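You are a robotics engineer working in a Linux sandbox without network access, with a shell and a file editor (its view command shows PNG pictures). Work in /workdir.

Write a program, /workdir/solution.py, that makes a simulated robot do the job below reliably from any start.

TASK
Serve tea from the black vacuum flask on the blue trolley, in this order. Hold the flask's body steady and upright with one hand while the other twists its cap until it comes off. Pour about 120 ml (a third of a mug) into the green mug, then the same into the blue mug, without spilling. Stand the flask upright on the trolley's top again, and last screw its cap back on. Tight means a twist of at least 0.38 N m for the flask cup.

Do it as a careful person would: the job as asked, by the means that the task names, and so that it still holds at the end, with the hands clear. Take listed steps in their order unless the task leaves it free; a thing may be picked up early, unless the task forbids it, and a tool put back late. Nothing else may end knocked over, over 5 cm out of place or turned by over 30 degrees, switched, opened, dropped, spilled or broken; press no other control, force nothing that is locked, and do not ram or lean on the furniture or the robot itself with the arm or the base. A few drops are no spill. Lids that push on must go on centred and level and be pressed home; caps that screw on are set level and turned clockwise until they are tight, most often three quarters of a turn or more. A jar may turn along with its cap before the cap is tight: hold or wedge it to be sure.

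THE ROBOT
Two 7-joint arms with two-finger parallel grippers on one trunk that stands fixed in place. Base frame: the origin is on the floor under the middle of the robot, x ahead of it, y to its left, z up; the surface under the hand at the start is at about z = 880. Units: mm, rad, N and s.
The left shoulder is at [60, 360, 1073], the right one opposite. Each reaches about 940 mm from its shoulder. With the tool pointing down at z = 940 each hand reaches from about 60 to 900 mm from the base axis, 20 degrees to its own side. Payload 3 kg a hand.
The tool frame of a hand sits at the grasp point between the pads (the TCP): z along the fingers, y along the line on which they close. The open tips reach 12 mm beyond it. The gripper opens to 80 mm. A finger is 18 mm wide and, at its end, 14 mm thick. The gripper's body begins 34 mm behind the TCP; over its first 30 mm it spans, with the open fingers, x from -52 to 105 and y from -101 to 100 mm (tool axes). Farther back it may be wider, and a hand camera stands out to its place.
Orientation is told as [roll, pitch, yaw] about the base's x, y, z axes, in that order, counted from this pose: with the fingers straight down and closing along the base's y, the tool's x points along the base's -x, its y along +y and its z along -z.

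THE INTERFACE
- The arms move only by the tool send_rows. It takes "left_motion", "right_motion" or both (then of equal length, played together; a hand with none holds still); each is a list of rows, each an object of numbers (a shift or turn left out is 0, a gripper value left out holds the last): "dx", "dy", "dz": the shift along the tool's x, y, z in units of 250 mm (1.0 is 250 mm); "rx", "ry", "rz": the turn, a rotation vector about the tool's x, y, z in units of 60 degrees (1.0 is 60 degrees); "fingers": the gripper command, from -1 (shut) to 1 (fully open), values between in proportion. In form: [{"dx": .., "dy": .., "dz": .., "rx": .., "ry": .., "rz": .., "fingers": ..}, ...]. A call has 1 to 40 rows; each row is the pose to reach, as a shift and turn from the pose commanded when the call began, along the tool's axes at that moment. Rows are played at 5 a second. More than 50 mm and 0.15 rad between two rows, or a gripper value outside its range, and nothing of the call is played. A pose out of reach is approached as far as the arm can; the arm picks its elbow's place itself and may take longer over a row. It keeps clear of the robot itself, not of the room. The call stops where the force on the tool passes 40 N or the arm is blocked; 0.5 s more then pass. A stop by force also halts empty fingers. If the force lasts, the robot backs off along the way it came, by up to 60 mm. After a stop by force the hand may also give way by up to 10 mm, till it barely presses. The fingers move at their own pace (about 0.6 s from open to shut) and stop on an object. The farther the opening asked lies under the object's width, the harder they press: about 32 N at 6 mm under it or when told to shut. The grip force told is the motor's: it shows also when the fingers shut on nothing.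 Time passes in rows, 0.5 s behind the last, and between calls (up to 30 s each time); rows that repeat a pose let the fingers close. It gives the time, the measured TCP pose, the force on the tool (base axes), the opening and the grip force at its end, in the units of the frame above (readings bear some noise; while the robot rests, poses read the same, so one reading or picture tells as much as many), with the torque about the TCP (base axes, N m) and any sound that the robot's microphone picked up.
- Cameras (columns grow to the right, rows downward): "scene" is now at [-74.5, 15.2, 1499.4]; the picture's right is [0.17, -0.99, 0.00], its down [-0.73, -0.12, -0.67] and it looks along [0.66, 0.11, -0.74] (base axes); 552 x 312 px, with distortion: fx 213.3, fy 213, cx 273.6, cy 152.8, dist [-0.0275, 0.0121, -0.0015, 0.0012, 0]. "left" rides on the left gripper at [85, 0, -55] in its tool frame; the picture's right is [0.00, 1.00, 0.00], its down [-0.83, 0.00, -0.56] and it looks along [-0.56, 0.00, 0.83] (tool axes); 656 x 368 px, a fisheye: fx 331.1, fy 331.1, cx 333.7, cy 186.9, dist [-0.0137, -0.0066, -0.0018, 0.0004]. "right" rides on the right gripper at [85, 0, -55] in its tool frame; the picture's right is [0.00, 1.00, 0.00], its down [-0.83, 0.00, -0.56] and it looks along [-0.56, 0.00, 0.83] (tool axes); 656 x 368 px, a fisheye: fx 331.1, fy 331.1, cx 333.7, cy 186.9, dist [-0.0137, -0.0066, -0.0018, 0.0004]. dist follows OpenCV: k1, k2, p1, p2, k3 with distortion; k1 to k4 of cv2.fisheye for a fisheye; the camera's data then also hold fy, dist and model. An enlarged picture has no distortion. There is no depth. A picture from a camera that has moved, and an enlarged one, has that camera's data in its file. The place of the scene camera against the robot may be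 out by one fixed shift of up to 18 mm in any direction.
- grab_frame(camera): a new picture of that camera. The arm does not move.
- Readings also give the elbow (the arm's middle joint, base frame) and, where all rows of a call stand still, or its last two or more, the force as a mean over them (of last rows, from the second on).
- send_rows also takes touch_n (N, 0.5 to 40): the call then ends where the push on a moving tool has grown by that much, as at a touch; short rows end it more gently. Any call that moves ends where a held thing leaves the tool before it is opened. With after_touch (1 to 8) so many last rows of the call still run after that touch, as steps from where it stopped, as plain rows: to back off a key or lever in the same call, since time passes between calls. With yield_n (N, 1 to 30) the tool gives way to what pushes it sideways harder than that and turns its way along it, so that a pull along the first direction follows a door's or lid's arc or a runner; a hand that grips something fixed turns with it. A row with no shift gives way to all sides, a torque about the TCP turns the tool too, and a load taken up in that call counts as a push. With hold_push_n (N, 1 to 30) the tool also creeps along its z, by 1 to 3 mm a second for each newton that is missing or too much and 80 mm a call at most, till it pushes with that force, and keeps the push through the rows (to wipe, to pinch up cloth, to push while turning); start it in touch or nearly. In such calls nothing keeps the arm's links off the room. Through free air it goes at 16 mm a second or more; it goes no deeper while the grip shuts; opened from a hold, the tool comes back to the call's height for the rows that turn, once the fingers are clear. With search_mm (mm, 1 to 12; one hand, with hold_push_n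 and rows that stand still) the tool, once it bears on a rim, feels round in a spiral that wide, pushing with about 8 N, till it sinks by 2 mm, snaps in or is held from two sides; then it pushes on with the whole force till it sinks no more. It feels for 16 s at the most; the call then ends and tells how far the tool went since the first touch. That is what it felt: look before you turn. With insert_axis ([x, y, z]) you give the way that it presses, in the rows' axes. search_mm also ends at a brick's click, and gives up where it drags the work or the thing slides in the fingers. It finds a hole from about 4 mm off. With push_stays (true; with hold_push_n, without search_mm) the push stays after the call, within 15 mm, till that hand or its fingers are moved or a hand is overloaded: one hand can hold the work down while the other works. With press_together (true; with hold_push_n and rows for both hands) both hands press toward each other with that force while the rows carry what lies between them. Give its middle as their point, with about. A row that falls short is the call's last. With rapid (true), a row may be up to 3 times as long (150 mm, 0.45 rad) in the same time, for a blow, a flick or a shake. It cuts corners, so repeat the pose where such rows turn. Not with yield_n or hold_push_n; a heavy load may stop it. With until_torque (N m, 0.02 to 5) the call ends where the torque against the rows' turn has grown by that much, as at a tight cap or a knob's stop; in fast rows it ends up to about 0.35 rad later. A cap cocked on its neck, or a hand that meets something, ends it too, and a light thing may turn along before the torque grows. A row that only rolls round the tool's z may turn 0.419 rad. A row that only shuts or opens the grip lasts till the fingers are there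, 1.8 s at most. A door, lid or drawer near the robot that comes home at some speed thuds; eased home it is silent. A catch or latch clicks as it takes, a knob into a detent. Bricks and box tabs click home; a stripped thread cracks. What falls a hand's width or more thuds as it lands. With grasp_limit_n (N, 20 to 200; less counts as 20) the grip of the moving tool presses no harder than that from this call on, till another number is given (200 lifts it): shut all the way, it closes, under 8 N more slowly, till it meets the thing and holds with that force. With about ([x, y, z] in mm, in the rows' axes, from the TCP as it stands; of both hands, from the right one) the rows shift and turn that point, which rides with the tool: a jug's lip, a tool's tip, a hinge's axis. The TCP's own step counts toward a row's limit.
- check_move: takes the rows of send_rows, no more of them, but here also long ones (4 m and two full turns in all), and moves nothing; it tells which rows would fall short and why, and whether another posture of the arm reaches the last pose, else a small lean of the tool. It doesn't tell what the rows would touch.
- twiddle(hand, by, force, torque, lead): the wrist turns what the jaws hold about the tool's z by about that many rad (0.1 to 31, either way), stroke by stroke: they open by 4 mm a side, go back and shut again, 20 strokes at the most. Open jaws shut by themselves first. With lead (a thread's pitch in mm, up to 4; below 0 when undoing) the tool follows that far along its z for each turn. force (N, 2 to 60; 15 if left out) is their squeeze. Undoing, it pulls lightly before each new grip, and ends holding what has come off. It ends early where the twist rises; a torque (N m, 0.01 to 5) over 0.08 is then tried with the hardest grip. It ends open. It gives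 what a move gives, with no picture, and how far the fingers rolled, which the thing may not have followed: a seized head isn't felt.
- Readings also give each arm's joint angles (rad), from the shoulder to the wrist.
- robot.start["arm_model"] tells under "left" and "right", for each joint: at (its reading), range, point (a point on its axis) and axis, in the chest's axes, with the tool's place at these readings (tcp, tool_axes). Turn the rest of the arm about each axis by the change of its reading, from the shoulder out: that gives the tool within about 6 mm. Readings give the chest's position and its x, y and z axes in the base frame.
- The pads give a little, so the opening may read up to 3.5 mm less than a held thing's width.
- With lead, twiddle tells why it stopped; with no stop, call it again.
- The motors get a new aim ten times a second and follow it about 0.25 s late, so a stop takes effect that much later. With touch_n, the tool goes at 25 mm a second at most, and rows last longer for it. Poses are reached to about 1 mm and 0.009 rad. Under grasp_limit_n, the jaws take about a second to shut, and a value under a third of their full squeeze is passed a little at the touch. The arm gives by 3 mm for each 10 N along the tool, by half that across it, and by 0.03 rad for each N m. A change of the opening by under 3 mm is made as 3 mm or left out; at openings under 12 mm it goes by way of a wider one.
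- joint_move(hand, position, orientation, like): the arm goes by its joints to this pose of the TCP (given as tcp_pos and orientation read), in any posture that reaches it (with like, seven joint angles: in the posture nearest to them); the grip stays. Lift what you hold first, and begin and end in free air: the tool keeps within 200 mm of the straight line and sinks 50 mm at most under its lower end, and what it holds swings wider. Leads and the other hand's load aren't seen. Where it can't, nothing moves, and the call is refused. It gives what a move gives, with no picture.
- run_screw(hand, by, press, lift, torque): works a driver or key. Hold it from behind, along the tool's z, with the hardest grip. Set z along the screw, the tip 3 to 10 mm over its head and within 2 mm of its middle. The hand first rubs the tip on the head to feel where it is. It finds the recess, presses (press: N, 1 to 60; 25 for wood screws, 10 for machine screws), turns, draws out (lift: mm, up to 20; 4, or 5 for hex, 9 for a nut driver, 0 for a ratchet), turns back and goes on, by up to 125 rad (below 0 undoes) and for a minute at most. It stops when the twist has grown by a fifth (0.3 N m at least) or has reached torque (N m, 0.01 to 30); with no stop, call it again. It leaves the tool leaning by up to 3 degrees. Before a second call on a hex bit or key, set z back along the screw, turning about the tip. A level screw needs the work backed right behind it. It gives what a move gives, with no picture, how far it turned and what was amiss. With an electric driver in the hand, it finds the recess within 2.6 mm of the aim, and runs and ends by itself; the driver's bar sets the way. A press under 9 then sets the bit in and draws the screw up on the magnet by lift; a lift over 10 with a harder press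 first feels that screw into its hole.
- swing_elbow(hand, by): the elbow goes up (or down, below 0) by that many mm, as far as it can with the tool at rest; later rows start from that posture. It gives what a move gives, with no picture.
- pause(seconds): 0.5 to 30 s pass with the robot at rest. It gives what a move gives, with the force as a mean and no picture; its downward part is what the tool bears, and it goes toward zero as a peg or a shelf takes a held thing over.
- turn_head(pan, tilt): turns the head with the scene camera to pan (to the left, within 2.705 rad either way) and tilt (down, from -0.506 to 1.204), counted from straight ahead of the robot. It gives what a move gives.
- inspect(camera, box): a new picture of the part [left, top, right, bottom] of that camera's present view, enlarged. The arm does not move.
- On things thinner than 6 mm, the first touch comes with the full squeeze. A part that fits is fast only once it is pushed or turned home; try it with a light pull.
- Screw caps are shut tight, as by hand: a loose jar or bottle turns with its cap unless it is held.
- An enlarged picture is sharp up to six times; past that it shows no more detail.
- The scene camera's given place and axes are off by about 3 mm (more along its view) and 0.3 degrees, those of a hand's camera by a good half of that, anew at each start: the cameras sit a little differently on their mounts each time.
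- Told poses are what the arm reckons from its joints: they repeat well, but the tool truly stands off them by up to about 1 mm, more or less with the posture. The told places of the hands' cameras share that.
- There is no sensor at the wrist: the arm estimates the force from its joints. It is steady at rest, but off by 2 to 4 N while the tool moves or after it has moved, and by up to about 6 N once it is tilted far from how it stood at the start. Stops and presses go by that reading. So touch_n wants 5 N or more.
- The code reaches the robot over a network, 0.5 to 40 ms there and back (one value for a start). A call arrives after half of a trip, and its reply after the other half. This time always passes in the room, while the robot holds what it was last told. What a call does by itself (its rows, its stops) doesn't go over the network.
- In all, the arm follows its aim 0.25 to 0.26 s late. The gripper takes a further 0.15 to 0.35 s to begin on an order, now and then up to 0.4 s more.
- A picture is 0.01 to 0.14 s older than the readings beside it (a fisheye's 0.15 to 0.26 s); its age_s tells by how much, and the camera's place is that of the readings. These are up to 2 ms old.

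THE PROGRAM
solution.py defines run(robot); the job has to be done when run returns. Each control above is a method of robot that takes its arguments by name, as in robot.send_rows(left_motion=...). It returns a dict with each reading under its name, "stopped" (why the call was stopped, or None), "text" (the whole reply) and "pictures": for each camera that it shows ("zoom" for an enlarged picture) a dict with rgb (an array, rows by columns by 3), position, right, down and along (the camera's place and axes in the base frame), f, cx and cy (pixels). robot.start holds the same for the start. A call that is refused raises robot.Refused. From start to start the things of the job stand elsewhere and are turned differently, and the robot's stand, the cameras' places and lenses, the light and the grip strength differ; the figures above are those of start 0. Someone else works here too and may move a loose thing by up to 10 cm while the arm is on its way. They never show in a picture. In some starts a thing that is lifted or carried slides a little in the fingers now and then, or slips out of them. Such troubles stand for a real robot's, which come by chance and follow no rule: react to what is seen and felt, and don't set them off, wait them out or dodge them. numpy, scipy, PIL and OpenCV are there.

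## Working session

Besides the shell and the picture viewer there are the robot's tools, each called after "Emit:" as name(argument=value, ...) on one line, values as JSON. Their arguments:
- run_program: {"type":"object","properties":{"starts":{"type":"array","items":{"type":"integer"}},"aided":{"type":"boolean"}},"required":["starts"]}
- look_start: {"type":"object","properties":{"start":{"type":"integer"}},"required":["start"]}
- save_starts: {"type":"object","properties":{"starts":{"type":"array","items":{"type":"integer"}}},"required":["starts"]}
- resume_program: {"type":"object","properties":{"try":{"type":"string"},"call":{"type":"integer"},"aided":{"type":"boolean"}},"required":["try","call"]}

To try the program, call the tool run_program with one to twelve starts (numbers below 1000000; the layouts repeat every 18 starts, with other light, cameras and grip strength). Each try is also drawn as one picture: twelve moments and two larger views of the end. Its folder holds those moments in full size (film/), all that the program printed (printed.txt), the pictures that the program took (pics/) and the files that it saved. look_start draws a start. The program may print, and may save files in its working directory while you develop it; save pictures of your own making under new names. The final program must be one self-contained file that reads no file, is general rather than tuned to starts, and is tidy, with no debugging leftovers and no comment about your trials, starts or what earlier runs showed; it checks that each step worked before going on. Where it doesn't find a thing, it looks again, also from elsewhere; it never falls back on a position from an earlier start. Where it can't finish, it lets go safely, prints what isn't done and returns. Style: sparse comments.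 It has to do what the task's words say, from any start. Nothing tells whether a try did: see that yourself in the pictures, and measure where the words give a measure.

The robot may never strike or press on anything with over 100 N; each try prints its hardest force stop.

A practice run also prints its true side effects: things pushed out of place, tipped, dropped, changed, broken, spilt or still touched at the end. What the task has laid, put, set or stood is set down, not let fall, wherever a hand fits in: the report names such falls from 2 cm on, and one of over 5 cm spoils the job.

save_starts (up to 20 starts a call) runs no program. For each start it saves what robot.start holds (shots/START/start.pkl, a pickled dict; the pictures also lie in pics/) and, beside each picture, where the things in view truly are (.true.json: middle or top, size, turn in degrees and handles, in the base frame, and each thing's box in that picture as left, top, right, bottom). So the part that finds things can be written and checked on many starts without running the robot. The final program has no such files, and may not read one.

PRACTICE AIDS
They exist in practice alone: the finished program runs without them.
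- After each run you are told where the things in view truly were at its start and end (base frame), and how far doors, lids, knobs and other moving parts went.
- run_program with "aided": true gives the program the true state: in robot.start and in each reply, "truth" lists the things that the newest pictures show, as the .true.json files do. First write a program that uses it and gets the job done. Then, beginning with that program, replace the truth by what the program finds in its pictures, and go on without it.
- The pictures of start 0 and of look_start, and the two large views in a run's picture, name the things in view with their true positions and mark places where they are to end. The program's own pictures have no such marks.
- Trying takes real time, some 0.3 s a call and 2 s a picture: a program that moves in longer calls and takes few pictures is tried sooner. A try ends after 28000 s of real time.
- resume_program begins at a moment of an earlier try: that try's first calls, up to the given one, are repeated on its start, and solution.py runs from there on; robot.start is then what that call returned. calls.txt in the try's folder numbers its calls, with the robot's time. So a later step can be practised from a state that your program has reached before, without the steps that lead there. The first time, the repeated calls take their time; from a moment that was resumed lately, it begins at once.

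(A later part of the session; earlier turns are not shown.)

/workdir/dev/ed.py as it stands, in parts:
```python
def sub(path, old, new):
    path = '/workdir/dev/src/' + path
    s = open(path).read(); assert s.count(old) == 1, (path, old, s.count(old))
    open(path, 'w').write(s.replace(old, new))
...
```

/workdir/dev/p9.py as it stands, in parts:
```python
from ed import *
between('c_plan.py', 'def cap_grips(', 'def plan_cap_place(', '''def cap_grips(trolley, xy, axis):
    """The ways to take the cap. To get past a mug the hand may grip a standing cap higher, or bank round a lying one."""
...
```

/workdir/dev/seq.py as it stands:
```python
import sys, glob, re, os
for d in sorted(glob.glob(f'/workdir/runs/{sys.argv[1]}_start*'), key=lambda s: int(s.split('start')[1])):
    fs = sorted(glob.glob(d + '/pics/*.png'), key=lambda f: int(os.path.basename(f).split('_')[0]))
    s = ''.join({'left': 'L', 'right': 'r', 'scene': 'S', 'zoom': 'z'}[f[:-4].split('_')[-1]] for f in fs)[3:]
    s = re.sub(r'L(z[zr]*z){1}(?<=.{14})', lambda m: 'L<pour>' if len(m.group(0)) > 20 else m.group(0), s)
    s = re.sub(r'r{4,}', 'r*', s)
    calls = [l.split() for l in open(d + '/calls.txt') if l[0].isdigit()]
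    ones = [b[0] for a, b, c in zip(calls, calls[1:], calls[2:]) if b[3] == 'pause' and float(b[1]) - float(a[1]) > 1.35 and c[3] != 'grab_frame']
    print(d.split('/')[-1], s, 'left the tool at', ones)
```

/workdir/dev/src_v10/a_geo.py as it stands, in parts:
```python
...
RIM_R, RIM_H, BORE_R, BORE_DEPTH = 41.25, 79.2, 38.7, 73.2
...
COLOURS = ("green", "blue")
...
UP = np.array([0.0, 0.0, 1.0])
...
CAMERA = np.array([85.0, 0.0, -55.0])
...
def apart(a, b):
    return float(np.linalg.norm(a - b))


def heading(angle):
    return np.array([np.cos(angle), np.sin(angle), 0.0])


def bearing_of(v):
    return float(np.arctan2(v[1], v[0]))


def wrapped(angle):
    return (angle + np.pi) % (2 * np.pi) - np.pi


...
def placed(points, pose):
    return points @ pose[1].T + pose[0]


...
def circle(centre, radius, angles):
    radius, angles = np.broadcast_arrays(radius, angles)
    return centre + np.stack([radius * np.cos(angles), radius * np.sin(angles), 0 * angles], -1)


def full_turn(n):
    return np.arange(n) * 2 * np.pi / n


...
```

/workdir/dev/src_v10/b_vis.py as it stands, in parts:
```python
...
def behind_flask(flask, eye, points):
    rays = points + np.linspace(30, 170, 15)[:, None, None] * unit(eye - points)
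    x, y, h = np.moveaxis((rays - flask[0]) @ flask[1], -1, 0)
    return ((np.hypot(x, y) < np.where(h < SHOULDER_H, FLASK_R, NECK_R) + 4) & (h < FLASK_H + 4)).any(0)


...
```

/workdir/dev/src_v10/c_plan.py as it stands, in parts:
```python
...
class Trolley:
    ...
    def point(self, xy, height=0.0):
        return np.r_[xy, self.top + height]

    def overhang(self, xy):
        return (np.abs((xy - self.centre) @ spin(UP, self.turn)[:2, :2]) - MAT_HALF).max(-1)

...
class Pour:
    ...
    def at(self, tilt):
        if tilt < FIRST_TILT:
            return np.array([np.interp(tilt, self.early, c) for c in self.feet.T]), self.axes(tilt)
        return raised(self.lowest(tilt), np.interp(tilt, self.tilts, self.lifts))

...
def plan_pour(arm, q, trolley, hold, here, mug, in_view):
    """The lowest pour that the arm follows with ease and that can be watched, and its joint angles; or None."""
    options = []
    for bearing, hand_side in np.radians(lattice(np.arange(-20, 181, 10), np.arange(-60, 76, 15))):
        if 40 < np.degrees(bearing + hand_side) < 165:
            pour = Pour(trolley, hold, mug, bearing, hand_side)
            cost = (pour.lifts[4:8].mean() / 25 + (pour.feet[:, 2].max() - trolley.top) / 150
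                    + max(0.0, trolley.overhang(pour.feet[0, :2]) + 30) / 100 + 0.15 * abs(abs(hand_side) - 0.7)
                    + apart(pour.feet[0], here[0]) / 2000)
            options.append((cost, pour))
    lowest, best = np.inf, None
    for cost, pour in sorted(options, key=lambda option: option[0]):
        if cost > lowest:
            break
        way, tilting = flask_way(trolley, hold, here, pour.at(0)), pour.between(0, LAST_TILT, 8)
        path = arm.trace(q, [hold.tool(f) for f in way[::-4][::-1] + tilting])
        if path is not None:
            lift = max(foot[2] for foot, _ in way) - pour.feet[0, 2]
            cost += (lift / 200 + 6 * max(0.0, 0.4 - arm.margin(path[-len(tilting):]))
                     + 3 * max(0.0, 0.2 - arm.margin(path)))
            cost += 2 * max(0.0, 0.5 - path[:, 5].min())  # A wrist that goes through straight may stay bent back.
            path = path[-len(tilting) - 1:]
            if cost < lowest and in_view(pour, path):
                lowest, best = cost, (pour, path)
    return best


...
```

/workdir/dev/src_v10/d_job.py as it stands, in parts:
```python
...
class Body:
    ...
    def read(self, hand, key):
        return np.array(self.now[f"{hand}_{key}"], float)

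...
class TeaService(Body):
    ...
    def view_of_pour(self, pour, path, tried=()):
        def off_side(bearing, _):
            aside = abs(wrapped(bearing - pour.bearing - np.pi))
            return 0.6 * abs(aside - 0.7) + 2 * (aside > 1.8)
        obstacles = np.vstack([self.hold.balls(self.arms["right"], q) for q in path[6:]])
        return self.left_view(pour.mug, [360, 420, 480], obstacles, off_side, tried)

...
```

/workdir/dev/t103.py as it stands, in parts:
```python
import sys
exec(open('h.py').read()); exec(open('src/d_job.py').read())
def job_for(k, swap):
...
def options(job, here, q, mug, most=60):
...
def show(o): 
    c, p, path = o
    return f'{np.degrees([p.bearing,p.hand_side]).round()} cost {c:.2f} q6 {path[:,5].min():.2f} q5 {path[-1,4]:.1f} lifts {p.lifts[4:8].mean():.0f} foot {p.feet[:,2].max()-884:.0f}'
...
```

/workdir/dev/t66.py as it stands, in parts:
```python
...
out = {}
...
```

View /workdir/dev/o.png

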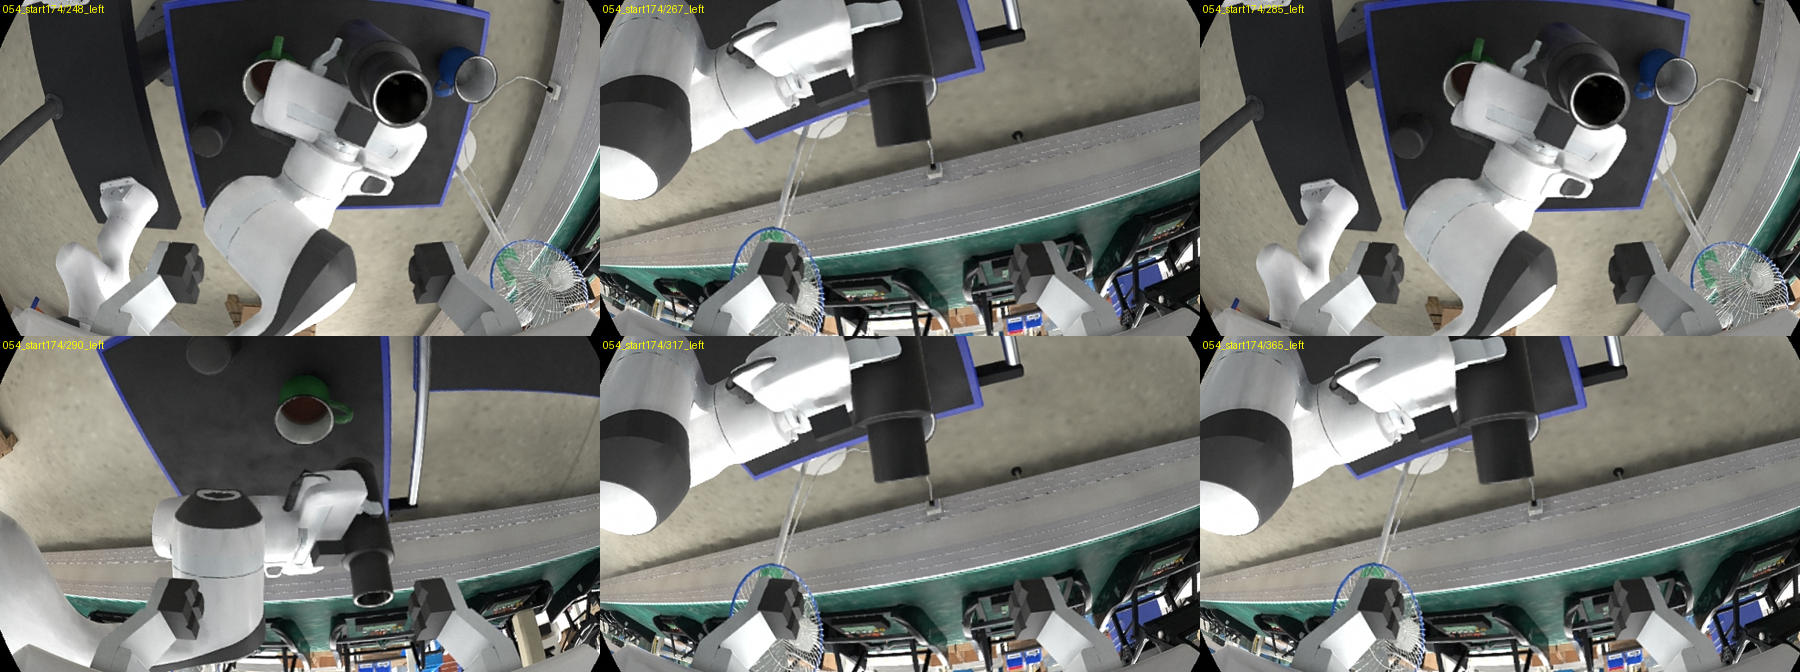

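```bash
cd /workdir/dev; cat > t105.py <<'E'
import sys
src=open('t103.py').read().split("if __name__")[0]; exec(src)
def seen(job,pour,path,view):
    eye=placed(CAMERA,view[1]); rim=job.trolley.point(pour.mug,RIM_H); out=[]
    for t in (50,75,95):
        ring=circle(rim,RIM_R,full_turn(24)); ang=bearing_of(rim-eye)+np.linspace(-.85,.85,45)
        out.append('%.2f/%.2f'%(1-behind_flask(pour.at(t),eye,ring).mean(), 1-behind_flask(pour.at(t),eye,circle(rim-44*UP,BORE_R,ang)).mean()))
    return f'aside {abs(wrapped(view[0]-pour.bearing-np.pi)):.2f} '+' '.join(out)
for k in range(int(sys.argv[1]), 18, 2):
    job, here, q = job_for(k, 0)
    for colour in COLOURS:
        O = options(job, here, q, job.trolley.things[colour], 200)
        O2 = sorted([(c+2*max(0,.5-path[:,5].min()),p,path) for c,p,path in O], key=lambda o:o[0])
        a = next((o,v) for o in O if (v:=job.view_of_pour(o[1], o[2])))
        s=f'{k} {np.degrees([a[0][1].bearing,a[0][1].hand_side]).round()} q6 {a[0][2][:,5].min():.2f} {seen(job,a[0][1],a[0][2],a[1])}'
        n=0
        for o in O2:
            v=job.view_of_pour(o[1], o[2])
            if not v: continue
            if o[1] is a[0][1] and n==0: break
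            s+=f'\n{k}      -> {show(o)} {seen(job,o[1],o[2],v)}'; n+=1
            if abs(wrapped(v[0]-o[1].bearing-np.pi))<1.8 and (k not in (12,17) or n>5): break
        print(s, flush=True)
E
(OMP_NUM_THREADS=1 python3 t105.py 0 > /tmp/a0 2>&1 & OMP_NUM_THREADS=1 python3 t105.py 1 > /tmp/a1 2>&1; wait); sort -s -n -k1,1 /tmp/a0 /tmp/a1 | cut -c1-200
```

```text
0 [80. 45.] q6 1.44 aside 0.87 1.00/1.00 0.83/1.00 0.79/0.91
0 [30. 30.] q6 0.44 aside 0.87 1.00/1.00 0.83/1.00 0.75/0.93
0      -> [30. 45.] cost 0.71 q6 0.80 q5 0.7 lifts 9 foot 42 aside 0.87 1.00/1.00 0.83/1.00 0.75/0.93
1 [100.  30.] q6 1.30 aside 0.70 1.00/1.00 0.88/1.00 0.79/1.00
1 [60. 45.] q6 1.23 aside 0.52 1.00/1.00 0.88/1.00 0.79/1.00
2 [150. -30.] q6 0.27 aside 0.70 1.00/1.00 0.83/1.00 0.79/1.00
2      -> [130. -15.] cost 1.25 q6 0.61 q5 -0.3 lifts 9 foot 41 aside 0.70 1.00/1.00 0.83/1.00 0.75/1.00
2 [40. 60.] q6 1.56 aside 0.70 1.00/1.00 0.88/1.00 0.79/1.00
3 [100.  45.] q6 1.63 aside 0.52 1.00/1.00 0.83/1.00 0.75/1.00
3 [30. 45.] q6 0.83 aside 1.22 1.00/1.00 0.83/1.00 0.79/0.71
4 [90. 45.] q6 1.46 aside 0.70 1.00/1.00 0.83/1.00 0.79/1.00
4 [30. 45.] q6 0.98 aside 0.87 1.00/1.00 0.83/1.00 0.75/0.93
5 [70. 45.] q6 1.31 aside 0.87 1.00/1.00 0.83/1.00 0.79/0.93
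5 [20. 45.] q6 0.79 aside 1.57 1.00/1.00 0.79/1.00 0.71/0.53
6 [50. 60.] q6 1.52 aside 0.70 1.00/1.00 0.83/1.00 0.75/1.00
6 [10. 75.] q6 1.47 aside 1.57 1.00/1.00 0.75/1.00 0.75/0.53
7 [160. -30.] q6 0.28 aside 0.52 1.00/1.00 0.83/1.00 0.75/1.00
7      -> [120.  30.] cost 0.72 q6 1.64 q5 -0.1 lifts 9 foot 41 aside 1.22 1.00/1.00 0.83/1.00 0.79/0.71
7 [ 80. -30.] q6 -0.06 aside 0.70 1.00/1.00 0.83/1.00 0.75/1.00
7      -> [110. -30.] cost 0.75 q6 0.50 q5 0.2 lifts 9 foot 41 aside 0.52 1.00/1.00 0.83/1.00 0.75/1.00
8 [70. 45.] q6 1.46 aside 0.70 1.00/1.00 0.88/1.00 0.79/1.00
8 [80. 30.] q6 1.06 aside 0.87 1.00/1.00 0.88/1.00 0.79/0.91
9 [30. 45.] q6 0.71 aside 0.70 1.00/1.00 0.83/1.00 0.79/1.00
9 [10. 45.] q6 0.70 aside 1.75 1.00/1.00 0.75/0.71 0.71/0.44
10 [ 90. -30.] q6 -0.08 aside 0.70 1.00/1.00 0.83/1.00 0.79/1.00
10      -> [80. 30.] cost 0.72 q6 1.24 q5 0.2 lifts 9 foot 41 aside 0.70 1.00/1.00 0.83/1.00 0.75/1.00
10 [40. 30.] q6 0.84 aside 0.70 1.00/1.00 0.88/1.00 0.79/1.00
11 [70. 45.] q6 1.32 aside 0.70 1.00/1.00 0.88/1.00 0.79/1.00
11 [100. -30.] q6 0.08 aside 0.70 1.00/1.00 0.83/1.00 0.75/1.00
11      -> [90. 15.] cost 0.84 q6 1.04 q5 0.0 lifts 9 foot 41 aside 0.70 1.00/1.00 0.83/1.00 0.79/1.00
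12 [80. 45.] q6 1.58 aside 0.70 1.00/1.00 0.83/1.00 0.75/1.00
12 [ 90. -45.] q6 0.25 aside 1.22 1.00/1.00 0.83/1.00 0.79/0.71
12      -> [-10.  75.] cost 1.26 q6 0.63 q5 1.4 lifts 9 foot 76 aside 2.97 0.17/0.00 0.25/0.00 0.21/0.00
12      -> [ 0. 75.] cost 1.40 q6 0.86 q5 1.4 lifts 9 foot 61 aside 2.79 0.38/0.31 0.33/0.11 0.29/0.04
12      -> [ 0. 60.] cost 1.44 q6 0.51 q5 1.1 lifts 9 foot 76 aside 2.79 0.33/0.22 0.33/0.11 0.29/0.04
12      -> [ 90. -45.] cost 1.67 q6 0.25 q5 0.5 lifts 9 foot 42 aside 1.22 1.00/1.00 0.83/1.00 0.79/0.71
12      -> [100. -60.] cost 2.07 q6 0.11 q5 0.8 lifts 9 foot 42 aside 1.05 1.00/1.00 0.83/1.00 0.75/0.78
12      -> [-20.  75.] cost 2.23 q6 0.37 q5 1.4 lifts 9 foot 61 aside 3.14 0.00/0.00 0.33/0.00 0.25/0.00
12      -> [100. -45.] cost 2.45 q6 0.46 q5 0.5 lifts 9 foot 42 aside 0.87 1.00/1.00 0.83/1.00 0.79/0.91
13 [130.  30.] q6 1.60 aside 0.35 1.00/1.00 0.88/1.00 0.79/1.00
13 [ 90. -30.] q6 0.21 aside 1.22 1.00/1.00 0.83/1.00 0.79/0.71
13      -> [30. 60.] cost 0.81 q6 0.97 q5 1.0 lifts 9 foot 42 aside 1.57 1.00/1.00 0.79/1.00 0.71/0.53
14 [80. 45.] q6 1.51 aside 0.70 1.00/1.00 0.83/1.00 0.75/1.00
14 [30. 45.] q6 0.99 aside 0.87 1.00/1.00 0.83/1.00 0.75/0.93
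15 [70. 45.] q6 1.44 aside 0.70 1.00/1.00 0.88/1.00 0.79/1.00
15 [30. 45.] q6 0.98 aside 0.87 1.00/1.00 0.83/1.00 0.75/0.93
16 [130.  30.] q6 1.47 aside 0.52 1.00/1.00 0.83/1.00 0.75/1.00
16 [50. 30.] q6 0.85 aside 0.70 1.00/1.00 0.83/1.00 0.75/1.00
17 [90. 45.] q6 1.62 aside 0.70 1.00/1.00 0.83/1.00 0.79/1.00
17 [ 90. -45.] q6 -0.03 aside 0.87 1.00/1.00 0.83/1.00 0.75/0.91
17      -> [10. 60.] cost 1.18 q6 0.57 q5 1.1 lifts 9 foot 76 aside 1.75 1.00/1.00 0.75/0.80 0.71/0.44
17      -> [110. -45.] cost 1.23 q6 0.38 q5 0.6 lifts 9 foot 42 aside 0.52 1.00/1.00 0.83/1.00 0.75/1.00
17      -> [ 0. 75.] cost 1.23 q6 0.69 q5 1.4 lifts 9 foot 76 aside 1.75 1.00/1.00 0.75/0.80 0.71/0.44
17      -> [20. 75.] cost 1.39 q6 1.14 q5 1.3 lifts 9 foot 61 aside 1.57 1.00/1.00 0.79/1.00 0.71/0.53
17      -> [10. 75.] cost 1.40 q6 0.92 q5 1.3 lifts 9 foot 61 aside 1.75 1.00/1.00 0.75/0.80 0.71/0.44
17      -> [100. -45.] cost 1.43 q6 0.21 q5 0.5 lifts 9 foot 42 aside 0.35 1.00/1.00 0.83/1.00 0.75/1.00
```

```bash
cd /workdir/dev; python3 - <<'E'
from ed import *
sub('c_plan.py','cost += 2 * max(0.0, 0.5 - path[:, 5].min())','cost += 3 * max(0.0, 0.4 - path[:, 5].min())')
sub('d_job.py','''            return 0.6 * abs(aside - 0.7) + 2 * (aside > 1.8)
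''','''            return 0.6 * abs(aside - 0.7) if aside < 1.8 else np.inf  # From farther back the flask hides the mug.
''')
E
cat > t104.py <<'E'
import sys
src=open('t103.py').read().split("if __name__")[0]; exec(src)
rng=np.random.default_rng(int(sys.argv[1]))
for k in range(int(sys.argv[1]), 18, 2):
  for swap in (0,1):
    job, here, q = job_for(k, swap); s=f'{k}'
    for colour in COLOURS:
        t=time.time(); pour, path = plan_pour(job.arms['right'], q, job.trolley, job.hold, here, job.trolley.things[colour], job.view_of_pour); t=time.time()-t
        v=job.view_of_pour(pour,path)
        s += f' | {job.trolley.things[colour].round()} {np.degrees([pour.bearing,pour.hand_side]).round()} t {t:.1f} q6 {path[:,5].min():.2f} foot {pour.feet[:,2].max()-884:.0f} aside {abs(wrapped(v[0]-pour.bearing-np.pi)):.2f}'
        here, q = pour.at(0), path[0]
    print(s, flush=True)
# mugs shifted at random over the whole top: is there always a watchable pour?
none=0; N=0; low=0; t0=time.time()
while time.time()-t0<120:
    k=int(rng.integers(18)); job, here, q = job_for(k, int(rng.integers(2))); tr=job.trolley
    xy=tr.things['green']+heading(rng.uniform(0,7))[:2]*rng.uniform(30,100)
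    if tr.overhang(xy)>-40 or apart(xy,tr.things['blue'])<110 or apart(xy,here[0][:2])<130: continue
    tr.things['green']=xy; N+=1
    plan=plan_pour(job.arms['right'], q, tr, job.hold, here, xy, job.view_of_pour)
    if plan is None: none+=1; print(99,'none',k,xy)
    elif plan[1][:,5].min()<0.2: low+=1; print(99,'low',k,xy,plan[1][:,5].min())
print(99,N,'shifted',none,'without plan',low,'near straight')
E
(OMP_NUM_THREADS=1 python3 t104.py 0 > /tmp/a0 2>&1 & OMP_NUM_THREADS=1 python3 t104.py 1 > /tmp/a1 2>&1; wait); sort -s -n -k1,1 /tmp/a0 /tmp/a1 | cut -c1-200; sh build.sh
```

```text
0 | [496. 158.] [80. 45.] t 0.7 q6 1.44 foot 42 aside 0.87 | [719.  83.] [30. 45.] t 0.3 q6 0.80 foot 42 aside 0.87
0 | [719.  83.] [30. 30.] t 0.5 q6 0.44 foot 41 aside 0.87 | [496. 158.] [90. 30.] t 1.9 q6 1.28 foot 41 aside 0.87
1 | [394. 139.] [100.  30.] t 1.6 q6 1.30 foot 41 aside 0.70 | [603. 137.] [50. 45.] t 0.3 q6 1.03 foot 42 aside 0.35
1 | [603. 137.] [60. 45.] t 0.4 q6 1.23 foot 42 aside 0.52 | [394. 139.] [100.  30.] t 2.5 q6 1.30 foot 41 aside 0.70
2 | [533.  -1.] [130. -15.] t 1.2 q6 0.61 foot 41 aside 0.70 | [ 509. -178.] [150. -30.] t 0.9 q6 0.35 foot 41 aside 0.87
2 | [ 509. -178.] [40. 60.] t 1.3 q6 1.56 foot 42 aside 0.70 | [533.  -1.] [130. -15.] t 1.4 q6 0.61 foot 41 aside 0.70
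3 | [410. 140.] [100.  45.] t 0.6 q6 1.63 foot 42 aside 0.52 | [759.  79.] [20. 45.] t 0.3 q6 0.60 foot 42 aside 1.40
3 | [759.  79.] [30. 45.] t 0.5 q6 0.83 foot 42 aside 1.22 | [410. 140.] [130.  30.] t 0.7 q6 1.69 foot 41 aside 0.35
4 | [370. 104.] [90. 45.] t 0.5 q6 1.46 foot 42 aside 0.70 | [693. -42.] [20. 45.] t 0.4 q6 0.78 foot 42 aside 1.05
4 | [693. -42.] [30. 45.] t 0.4 q6 0.98 foot 42 aside 0.87 | [370. 104.] [120.  30.] t 1.0 q6 1.51 foot 41 aside 0.70
5 | [498. 112.] [70. 45.] t 0.4 q6 1.31 foot 42 aside 0.87 | [758. -26.] [10. 45.] t 0.4 q6 0.57 foot 42 aside 1.57
5 | [758. -26.] [20. 45.] t 0.4 q6 0.79 foot 42 aside 1.57 | [498. 112.] [110.  30.] t 1.0 q6 1.61 foot 41 aside 0.70
6 | [500. -64.] [50. 60.] t 0.4 q6 1.52 foot 42 aside 0.70 | [ 664. -176.] [10. 75.] t 0.6 q6 1.47 foot 61 aside 1.57
6 | [ 664. -176.] [10. 75.] t 0.6 q6 1.47 foot 61 aside 1.57 | [500. -64.] [50. 60.] t 0.4 q6 1.52 foot 42 aside 0.70
7 | [477.  33.] [120.  30.] t 1.0 q6 1.64 foot 41 aside 1.22 | [711. 143.] [110. -30.] t 1.5 q6 0.48 foot 41 aside 0.52
7 | [711. 143.] [110. -30.] t 1.5 q6 0.50 foot 41 aside 0.52 | [477.  33.] [150. -15.] t 0.8 q6 0.56 foot 41 aside 0.87
8 | [520.  -9.] [70. 45.] t 0.4 q6 1.46 foot 42 aside 0.70 | [412. 140.] [80. 30.] t 0.8 q6 1.06 foot 44 aside 0.87
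8 | [412. 140.] [80. 30.] t 0.8 q6 1.06 foot 44 aside 0.87 | [520.  -9.] [60. 45.] t 0.4 q6 1.32 foot 42 aside 0.70
9 | [675. 119.] [30. 45.] t 0.5 q6 0.71 foot 42 aside 0.70 | [ 734. -106.] [10. 45.] t 0.7 q6 0.70 foot 42 aside 1.75
9 | [ 734. -106.] [10. 45.] t 0.6 q6 0.70 foot 42 aside 1.75 | [675. 119.] [50. 45.] t 0.5 q6 1.13 foot 42 aside 0.70
10 | [539.  76.] [80. 30.] t 0.7 q6 1.24 foot 41 aside 0.70 | [683. -53.] [30. 45.] t 0.5 q6 0.99 foot 42 aside 0.87
10 | [683. -53.] [40. 30.] t 0.6 q6 0.84 foot 41 aside 0.70 | [539.  76.] [80. 30.] t 0.7 q6 1.24 foot 41 aside 0.70
11 | [441.  57.] [70. 45.] t 0.3 q6 1.32 foot 42 aside 0.70 | [566. 160.] [90. 15.] t 0.8 q6 1.04 foot 41 aside 0.70
11 | [566. 160.] [90. 15.] t 0.9 q6 1.04 foot 41 aside 0.70 | [441.  57.] [130.  30.] t 0.7 q6 1.66 foot 41 aside 0.52
12 | [549.  73.] [80. 45.] t 0.4 q6 1.58 foot 42 aside 0.70 | [890. 101.] [ 90. -45.] t 2.4 q6 0.24 foot 42 aside 1.22
12 | [890. 101.] [ 90. -45.] t 2.5 q6 0.25 foot 42 aside 1.22 | [549.  73.] [140. -15.] t 1.2 q6 0.66 foot 41 aside 0.70
13 | [367. 125.] [130.  30.] t 0.7 q6 1.60 foot 41 aside 0.35 | [735. 208.] [30. 60.] t 1.1 q6 0.95 foot 42 aside 1.57
13 | [735. 208.] [100. -30.] t 1.7 q6 0.43 foot 41 aside 0.70 | [367. 125.] [130.  30.] t 1.2 q6 1.60 foot 41 aside 0.35
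14 | [506.  89.] [80. 45.] t 1.0 q6 1.51 foot 42 aside 0.70 | [690. -54.] [30. 45.] t 0.5 q6 0.99 foot 42 aside 0.87
14 | [690. -54.] [30. 45.] t 0.5 q6 0.99 foot 42 aside 0.87 | [506.  89.] [80. 45.] t 1.2 q6 1.51 foot 42 aside 0.70
15 | [525.  20.] [70. 45.] t 0.4 q6 1.44 foot 42 aside 0.70 | [684. -48.] [30. 45.] t 0.4 q6 0.98 foot 42 aside 0.87
15 | [684. -48.] [30. 45.] t 0.4 q6 0.98 foot 42 aside 0.87 | [525.  20.] [80. 45.] t 0.3 q6 1.58 foot 42 aside 0.70
16 | [317. -24.] [130.  30.] t 1.3 q6 1.47 foot 41 aside 0.52 | [704.  96.] [40. 45.] t 0.6 q6 0.97 foot 42 aside 0.70
16 | [704.  96.] [50. 30.] t 0.7 q6 0.85 foot 41 aside 0.70 | [317. -24.] [180. -30.] t 0.9 q6 0.39 foot 41 aside 0.70
17 | [472.  63.] [90. 45.] t 0.4 q6 1.62 foot 42 aside 0.70 | [797. 184.] [110. -45.] t 2.4 q6 0.38 foot 42 aside 0.52
17 | [797. 184.] [110. -45.] t 2.1 q6 0.38 foot 42 aside 0.52 | [472.  63.] [150. -15.] t 0.7 q6 0.58 foot 41 aside 0.87
99 96 shifted 0 without plan 0 near straight
99 low 12 [875.57 138.3 ] 0.08584361621883811
99 90 shifted 0 without plan 1 near straight
1685 solution.py
```

```bash
cd /workdir && cp solution.py dev/final_v11.py && cp -r dev/src dev/src_v11 && md5sum solution.py dev/final_v11.py && wc -l solution.py && python3 -c "import ast;ast.parse(open('solution.py').read())" && grep -n -i "spy\|truth" solution.py | head
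```

```text
8a10534cc048c3bff370a42e18bdc1d1  solution.py
8a10534cc048c3bff370a42e18bdc1d1  dev/final_v11.py
1685 solution.py
```

Emit:
run_program(starts=[192,197,187,193,196,198,200,190,191,183,184,185])

```text
start 192: the program ran to its end; ended at 360 s after 444 calls; force stops 0; side effects: none; picture: runs/055_start192/film.png
truly, at the start (base frame, mm): vacuum flask middle [501.0, -172.0, 1002.0], turned -107.0 degrees; enamel mug middle [552.0, 89.0, 923.0], turned 79.0 degrees; enamel mug middle [876.0, 93.0, 923.0], turned -148.0 degrees; hoist trolley top top [650.0, -20.0, 883.0], turned 90.0 degrees; flask cup middle [501.0, -172.0, 1102.0], turned -107.0 degrees
truly, at the end (base frame, mm): vacuum flask middle [502.0, -172.0, 1002.0], turned -111.0 degrees; enamel mug middle [552.0, 89.0, 923.0], turned 79.0 degrees; enamel mug middle [876.0, 93.0, 923.0], turned -148.0 degrees; hoist trolley top top [650.0, -20.0, 883.0], turned 90.0 degrees; flask cup middle [502.0, -172.0, 1102.0], turned -3.0 degrees
The green mug: 120 ml
The blue mug: 120 ml
Cap: turned 343 degrees, up to 0.65 N m
Tea is served.

start 197: the program ran to its end; ended at 373 s after 482 calls; force stops 0; side effects: none; picture: runs/055_start197/film.png
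truly, at the start (base frame, mm): vacuum flask middle [481.0, -98.0, 1002.0], turned 144.0 degrees; enamel mug middle [481.0, 76.0, 923.0], turned 57.0 degrees; enamel mug middle [799.0, 168.0, 923.0], turned -82.0 degrees; hoist trolley top top [600.0, 30.0, 883.0], turned 90.0 degrees; flask cup middle [481.0, -98.0, 1102.0], turned 144.0 degrees
truly, at the end (base frame, mm): vacuum flask middle [480.0, -98.0, 1002.0], turned 141.0 degrees; enamel mug middle [481.0, 76.0, 923.0], turned 57.0 degrees; enamel mug middle [799.0, 168.0, 923.0], turned -82.0 degrees; hoist trolley top top [600.0, 30.0, 883.0], turned 90.0 degrees; flask cup middle [480.0, -98.0, 1102.0], turned -85.0 degrees
The green mug: 117 ml
The blue mug: 122 ml
Cap: turned 351 degrees, up to 0.60 N m
Tea is served.

start 187: the program ran to its end; ended at 405 s after 504 calls; force stops 0; side effects: none; picture: runs/055_start187/film.png
truly, at the start (base frame, mm): vacuum flask middle [623.0, -39.0, 1002.0], turned -144.0 degrees; enamel mug middle [476.0, 17.0, 923.0], turned -94.0 degrees; enamel mug middle [723.0, 133.0, 923.0], turned -40.0 degrees; hoist trolley top top [600.0, -20.0, 883.0], turned 90.0 degrees; flask cup middle [623.0, -39.0, 1102.0], turned -144.0 degrees
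truly, at the end (base frame, mm): vacuum flask middle [389.0, -169.0, 1002.0], turned -142.0 degrees; enamel mug middle [476.0, 17.0, 923.0], turned -94.0 degrees; enamel mug middle [723.0, 133.0, 923.0], turned -40.0 degrees; hoist trolley top top [600.0, -20.0, 883.0], turned 90.0 degrees; flask cup middle [389.0, -169.0, 1102.0], turned -31.0 degrees
The green mug: 119 ml
The blue mug: 120 ml
Cap: turned 350 degrees, up to 0.69 N m
Tea is served.

start 193: the program ran to its end; ended at 385 s after 489 calls; force stops 0; side effects: none; picture: runs/055_start193/film.png
truly, at the start (base frame, mm): vacuum flask middle [556.0, -123.0, 1002.0], turned 86.0 degrees; enamel mug middle [379.0, 113.0, 923.0], turned -44.0 degrees; enamel mug middle [719.0, 205.0, 923.0], turned -169.0 degrees; hoist trolley top top [600.0, 30.0, 883.0], turned 90.0 degrees; flask cup middle [556.0, -123.0, 1102.0], turned 86.0 degrees
truly, at the end (base frame, mm): vacuum flask middle [557.0, -122.0, 1002.0], turned 90.0 degrees; enamel mug middle [379.0, 113.0, 923.0], turned -45.0 degrees; enamel mug middle [719.0, 205.0, 923.0], turned -169.0 degrees; hoist trolley top top [600.0, 30.0, 883.0], turned 90.0 degrees; flask cup middle [557.0, -122.0, 1102.0], turned 21.0 degrees
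truly, parts that move: hoist trolley top drawer slides from 0 (shut) to 396 (open) mm: 0 at the start, 0 to 0 on the way, 0 at the end
The green mug: 121 ml
The blue mug: 127 ml
Cap: turned 336 degrees, up to 0.68 N m
Tea is served.

start 196: the program ran to its end; ended at 379 s after 478 calls; force stops 0; side effects: none; picture: runs/055_start196/film.png
truly, at the start (base frame, mm): vacuum flask middle [538.0, -232.0, 1002.0], turned 10.0 degrees; enamel mug middle [333.0, -23.0, 923.0], turned 4.0 degrees; enamel mug middle [720.0, 97.0, 923.0], turned 5.0 degrees; hoist trolley top top [550.0, -70.0, 883.0], turned 90.0 degrees; flask cup middle [538.0, -232.0, 1102.0], turned 10.0 degrees
truly, at the end (base frame, mm): vacuum flask middle [498.0, -193.0, 1002.0], turned 13.0 degrees; enamel mug middle [333.0, -23.0, 923.0], turned 4.0 degrees; enamel mug middle [720.0, 97.0, 923.0], turned 5.0 degrees; hoist trolley top top [550.0, -70.0, 883.0], turned 90.0 degrees; flask cup middle [498.0, -193.0, 1102.0], turned 118.0 degrees
truly, parts that move: hoist trolley top drawer slides from 0 (shut) to 396 (open) mm: 0 at the start, 0 to 0 on the way, 0 at the end
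The green mug: 117 ml
The blue mug: 119 ml
Cap: turned 344 degrees, up to 0.61 N m
Tea is served.

start 198: the program ran to its end; ended at 407 s after 469 calls; force stops 0; side effects: none; picture: runs/055_start198/film.png
truly, at the start (base frame, mm): vacuum flask middle [475.0, -66.0, 1002.0], turned -3.0 degrees; enamel mug middle [492.0, 143.0, 923.0], turned -106.0 degrees; enamel mug middle [735.0, 83.0, 923.0], turned 1.0 degrees; hoist trolley top top [650.0, -20.0, 883.0], turned 90.0 degrees; flask cup middle [475.0, -66.0, 1102.0], turned -3.0 degrees
truly, at the end (base frame, mm): vacuum flask middle [441.0, -169.0, 1002.0], turned -14.0 degrees; enamel mug middle [492.0, 143.0, 923.0], turned -106.0 degrees; enamel mug middle [735.0, 83.0, 923.0], turned 1.0 degrees; hoist trolley top top [650.0, -20.0, 883.0], turned 90.0 degrees; flask cup middle [441.0, -169.0, 1102.0], turned 55.0 degrees
The green mug: 117 ml
The blue mug: 124 ml
Cap: turned 348 degrees, up to 0.65 N m
Tea is served.

start 200: the program ran to its end; ended at 370 s after 459 calls; force stops 0; side effects: none; picture: runs/055_start200/film.png
truly, at the start (base frame, mm): vacuum flask middle [377.0, -89.0, 1002.0], turned -31.0 degrees; enamel mug middle [547.0, 7.0, 923.0], turned 28.0 degrees; enamel mug middle [512.0, -195.0, 923.0], turned -78.0 degrees; hoist trolley top top [550.0, -70.0, 883.0], turned 90.0 degrees; flask cup middle [377.0, -89.0, 1102.0], turned -31.0 degrees
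truly, at the end (base frame, mm): vacuum flask middle [337.0, -89.0, 1002.0], turned -39.0 degrees; enamel mug middle [547.0, 7.0, 923.0], turned 28.0 degrees; enamel mug middle [512.0, -195.0, 923.0], turned -78.0 degrees; hoist trolley top top [550.0, -70.0, 883.0], turned 90.0 degrees; flask cup middle [337.0, -89.0, 1102.0], turned 179.0 degrees
The green mug: 124 ml
The blue mug: 114 ml
Cap: turned 352 degrees, up to 0.61 N m
Tea is served.

start 190: the program ran to its end; ended at 356 s after 454 calls; force stops 0; side effects: none; picture: runs/055_start190/film.png
truly, at the start (base frame, mm): vacuum flask middle [538.0, -221.0, 1002.0], turned 152.0 degrees; enamel mug middle [555.0, 77.0, 923.0], turned 3.0 degrees; enamel mug middle [699.0, -57.0, 923.0], turned -10.0 degrees; hoist trolley top top [600.0, -70.0, 883.0], turned 90.0 degrees; flask cup middle [538.0, -221.0, 1102.0], turned 152.0 degrees
truly, at the end (base frame, mm): vacuum flask middle [392.0, -218.0, 1002.0], turned 144.0 degrees; enamel mug middle [555.0, 77.0, 923.0], turned 3.0 degrees; enamel mug middle [699.0, -57.0, 923.0], turned -10.0 degrees; hoist trolley top top [600.0, -70.0, 883.0], turned 90.0 degrees; flask cup middle [392.0, -218.0, 1102.0], turned -112.0 degrees
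The green mug: 115 ml
The blue mug: 120 ml
Cap: turned 351 degrees, up to 0.58 N m
Tea is served.

start 191: the program ran to its end; ended at 336 s after 408 calls; force stops 0; side effects: none; picture: runs/055_start191/film.png
truly, at the start (base frame, mm): vacuum flask middle [337.0, -176.0, 1002.0], turned -72.0 degrees; enamel mug middle [425.0, 61.0, 923.0], turned 167.0 degrees; enamel mug middle [582.0, 163.0, 923.0], turned 11.0 degrees; hoist trolley top top [600.0, 30.0, 883.0], turned 90.0 degrees; flask cup middle [337.0, -176.0, 1102.0], turned -72.0 degrees
truly, at the end (base frame, mm): vacuum flask middle [378.0, -136.0, 1002.0], turned -109.0 degrees; enamel mug middle [425.0, 61.0, 923.0], turned 167.0 degrees; enamel mug middle [582.0, 163.0, 923.0], turned 11.0 degrees; hoist trolley top top [600.0, 30.0, 883.0], turned 90.0 degrees; flask cup middle [378.0, -136.0, 1102.0], turned -121.0 degrees
The green mug: 120 ml
The blue mug: 117 ml
Cap: turned 359 degrees, up to 0.61 N m
Tea is served.

start 183: the program ran to its end; ended at 349 s after 435 calls; force stops 0; side effects: none; picture: runs/055_start183/film.png
truly, at the start (base frame, mm): vacuum flask middle [480.0, -142.0, 1002.0], turned -142.0 degrees; enamel mug middle [394.0, 139.0, 923.0], turned -175.0 degrees; enamel mug middle [773.0, 71.0, 923.0], turned -28.0 degrees; hoist trolley top top [650.0, 30.0, 883.0], turned 90.0 degrees; flask cup middle [480.0, -142.0, 1102.0], turned -142.0 degrees
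truly, at the end (base frame, mm): vacuum flask middle [478.0, -123.0, 1002.0], turned -147.0 degrees; enamel mug middle [394.0, 139.0, 923.0], turned -175.0 degrees; enamel mug middle [773.0, 71.0, 923.0], turned -28.0 degrees; hoist trolley top top [650.0, 30.0, 883.0], turned 90.0 degrees; flask cup middle [478.0, -123.0, 1102.0], turned -22.0 degrees
The green mug: 120 ml
The blue mug: 116 ml
Cap: turned 344 degrees, up to 0.63 N m
Tea is served.

start 184: the program ran to its end; ended at 393 s after 505 calls; force stops 0; side effects: none; picture: runs/055_start184/film.png
truly, at the start (base frame, mm): vacuum flask middle [350.0, -212.0, 1002.0], turned 28.0 degrees; enamel mug middle [371.0, 120.0, 923.0], turned 85.0 degrees; enamel mug middle [679.0, -34.0, 923.0], turned 152.0 degrees; hoist trolley top top [550.0, -20.0, 883.0], turned 90.0 degrees; flask cup middle [350.0, -212.0, 1102.0], turned 28.0 degrees
truly, at the end (base frame, mm): vacuum flask middle [351.0, -172.0, 1002.0], turned -13.0 degrees; enamel mug middle [371.0, 120.0, 923.0], turned 85.0 degrees; enamel mug middle [679.0, -34.0, 923.0], turned 152.0 degrees; hoist trolley top top [550.0, -20.0, 883.0], turned 90.0 degrees; flask cup middle [351.0, -172.0, 1102.0], turned 144.0 degrees
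truly, parts that move: hoist trolley top drawer slides from 0 (shut) to 396 (open) mm: 0 at the start, 0 to 0 on the way, 0 at the end
The green mug: 128 ml
The blue mug: 120 ml
Cap: turned 354 degrees, up to 0.72 N m
Tea is served.

start 185: the program ran to its end; ended at 321 s after 420 calls; force stops 0; side effects: none; picture: runs/055_start185/film.png
truly, at the start (base frame, mm): vacuum flask middle [396.0, -183.0, 1002.0], turned 63.0 degrees; enamel mug middle [510.0, 123.0, 923.0], turned 42.0 degrees; enamel mug middle [746.0, -16.0, 923.0], turned 139.0 degrees; hoist trolley top top [650.0, -20.0, 883.0], turned 90.0 degrees; flask cup middle [396.0, -183.0, 1102.0], turned 63.0 degrees
truly, at the end (base frame, mm): vacuum flask middle [439.0, -184.0, 1002.0], turned 46.0 degrees; enamel mug middle [510.0, 123.0, 923.0], turned 42.0 degrees; enamel mug middle [746.0, -16.0, 923.0], turned 139.0 degrees; hoist trolley top top [650.0, -20.0, 883.0], turned 90.0 degrees; flask cup middle [439.0, -184.0, 1102.0], turned -178.0 degrees
The green mug: 127 ml
The blue mug: 121 ml
Cap: turned 343 degrees, up to 0.60 N m
Tea is served.
```

```bash
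cd /workdir && python3 dev/seq.py 055 2>&1 | tail -40; cat dev/t83.py | head -60; cat dev/t84.py; ls runs/055_start192 runs/055_start192/film
```

```text
055_start183 SLzzLSzLrrrLLzLzr*Lzr*L<pour>r*Lzr*Lzr*L<pour>r*Lzr*LzrrLzLzLLLLLLr left the tool at []
055_start184 SLzzLSzLrrrLLzLzr*Lzr*L<pour>r*Lzr*Lzr*Lzr*Lzr*Lzr*Lzr*L<pour>r*Lzr*LzrrLzLzLLLLLLr left the tool at []
055_start185 SLzzLSzLrrrLLzLzr*Lzr*L<pour>r*Lzr*Lzr*L<pour>r*Lzr*LzrrLzLzLLLLLLLLr left the tool at []
055_start187 SLzzLSzLr*Lr*LrrLLzLzr*Lzr*L<pour>r*Lzr*Lzr*L<pour>r*Lzr*LzrrLzLzLLLLLLLr left the tool at []
055_start190 SLzzLSzLrrrLr*LrrLLzLzr*Lzr*L<pour>r*Lzr*Lzr*L<pour>r*Lzr*LzrrLzrLzr*LzrrLzLzLLLLLr left the tool at []
055_start191 SLzzLSzLrrrLLzLzr*Lzr*L<pour>r*Lzr*Lzr*L<pour>r*Lzr*LzrrLzLzLLLLLLLLr left the tool at []
055_start192 SLzzLSzLrrrLLzLzr*Lzr*L<pour>r*Lzr*Lzr*L<pour>r*Lzr*LzrrLzLzLLLLLLr left the tool at []
055_start193 SLzzLSzLrrrLLzLzr*Lzr*Lzr*L<pour>r*Lzr*Lzr*L<pour>r*LzLr*LzrrLzLzLLLLLLr left the tool at []
055_start196 SLzzLSzLrrrLr*LrrLLzLzr*Lzr*L<pour>r*Lzr*Lzr*L<pour>r*Lzr*LzrrLzLzLLLLLLr left the tool at []
055_start197 SLzzLSzLrrrLLzLzr*Lzr*Lzr*L<pour>r*Lzr*Lzr*L<pour>r*Lzr*LzrrLzLzLLLLLLr left the tool at []
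055_start198 SLzzLSzLr*Lr*Lr*LrrLLzLzr*Lzr*L<pour>r*Lzr*Lzr*L<pour>r*Lzr*LzrrLzLzLLLLLr left the tool at []
055_start200 SLzzLSzLrLrrrLLzLzLr*Lzr*L<pour>r*Lzr*Lzr*L<pour>r*Lzr*LzrrLzLzLLLLLr left the tool at []
from h import *
from multiprocessing import Pool
far = (np.array([0., 0, -5000]), np.eye(3))
def halfway(pic, rim):
    """Level from where plain (not log) brightness is half way between tea and wall: not shifted by blur."""
    eye = pic['position']; angles = bearing_of(rim - eye) + np.linspace(-0.6, 0.6, 41)
    depths = np.arange(75, 15, -0.1)
    wall = circle(rim, BORE_R, angles) - depths[:, None, None] * UP
    b = np.median(sample(pic['rgb'].astype(np.float32)[..., 2], project(pic, wall)), axis=1)
    k = gaussian_filter1d(b, 12, order=1).argmax()
    w = int(10 * 2.5 * apart(rim, eye) / pic['f'] / 0.5)
    lo, hi = b[max(0, k - w - 10)], b[min(len(b) - 1, k + w + 10)]
    j = max(0, k - w - 10) + np.argmax(b[max(0, k - w - 10):] > (lo + hi) / 2)
    return (BORE_DEPTH - depths[j]) * ML_PER_MM
def shrunk(pic, k):
    p = dict(pic); h, w = pic['rgb'].shape[:2]
    p['rgb'] = cv2.GaussianBlur(cv2.resize(pic['rgb'], (w // k, h // k), interpolation=cv2.INTER_AREA), (0, 0), 0.6)
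    sx, sy = (w // k) / w, (h // k) / h
    p['fy'] = pic.get('fy', pic['f']) * sy; p['f'] = pic['f'] * sx; p['cx'] = (pic['cx'] + .5) * sx - .5; p['cy'] = (pic['cy'] + .5) * sy - .5
    return p
def one(a):
    run, s = a
    d = f'/workdir/runs/{run}_start{s}/pics'
    fs = sorted(f for f in os.listdir(d) if f.endswith('.png'))
    groups, cur = [], []
    for f in fs:
        if f.endswith('_left.png'): groups.append(cur); cur = []
        elif f.endswith('_zoom.png'): cur.append(f)
    groups.append(cur)
    pours = [g for g in groups if len(g) > 8]
    centre = true_of(s)[0]; rows = []
    look = [f for f in fs if f > pours[-1][-1] and f.endswith('_left.png')]
    for c, g, line in zip(COLOURS, pours, open(f'{d}/../printed.txt').read().split('\n')):
        z0, z = load(f'{d}/{g[0]}'), load(f'{d}/{g[-1]}')
        mid = z0['position'] + z0['along'] * 300 + z0['right'] * 300 * (z0['rgb'].shape[1] / 2 - z0['cx']) / z0['f'] + z0['down'] * 300 * (z0['rgb'].shape[0] / 2 - z0['cy']) / z0['f']
        rim = at_height(z0['position'], mid, 883 + 77); rim[2] = 883 + RIM_H
        for _ in range(2): rim, share = fit_rim(z0, rim)
        near_log, near_lin = tea_in(z, rim, far), halfway(z, rim)
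        small = shrunk(z, 6); small_log = tea_in(small, rim, far)
        logs, lins, odd = [], [], []
        for f in look:
            pic = load(f'{d}/{f}')
            r = mugs_in(pic, np.r_[centre, 883 + RIM_H], 310).get(c)
            if r is None: continue
            r2, sh = fit_rim(pic, r); v = tea_in(pic, r2, far)
            if v is None or sh < 0.7: continue
            slope = np.degrees(np.arcsin(unit(pic['position'] - r)[2]))
            if 30 < v < 250: logs.append(v); lins.append(halfway(pic, r2))
            else: odd.append((f, round(v), round(slope)))
        rows.append((s, c, float(line.split()[-2]), near_log, near_lin, small_log, np.mean(logs) if logs else np.nan, np.mean(lins) if lins else np.nan, odd))
    return rows
jobs = [("037", s) for s in range(118, 130)] + [("030", s) for s in range(100, 112)]
rows = sum(Pool(6).map(one, jobs), [])
print('start mug printed | close log, close halfway, close shrunk log | far log, far halfway')
for r in rows: print(r[0], r[1].ljust(5), *[('%5.0f' % v if v is not None else ' None') for v in r[2:8]], r[8])
A = np.array([[np.nan if v is None else v for v in r[2:8]] for r in rows], float)
print('median', np.nanmedian(A, 0), 'min', np.nanmin(A, 0), 'max', np.nanmax(A, 0))
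from h import *
out = []
for s in range(118, 130):
    d = f'/workdir/runs/037_start{s}/pics'
    groups, cur = [], []
    for f in sorted(f for f in os.listdir(d) if f.endswith('.png')):
        if f.endswith('_left.png'): groups.append(cur); cur = []
        elif f.endswith('_zoom.png'): cur.append(f)
    groups.append(cur)
    out += [f'{d}/{g[-1]}' for g in groups if len(g) > 8]
print(' '.join(out))
runs/055_start192:
calls.txt
film
film.png
pics
printed.txt
solution.py

runs/055_start192/film:
00_0s.png
01_17s.png
02_37s.png
03_63s.png
04_91s.png
05_112s.png
06_133s.png
07_165s.png
08_204s.png
09_253s.png
10_298s.png
11_360s.png
```

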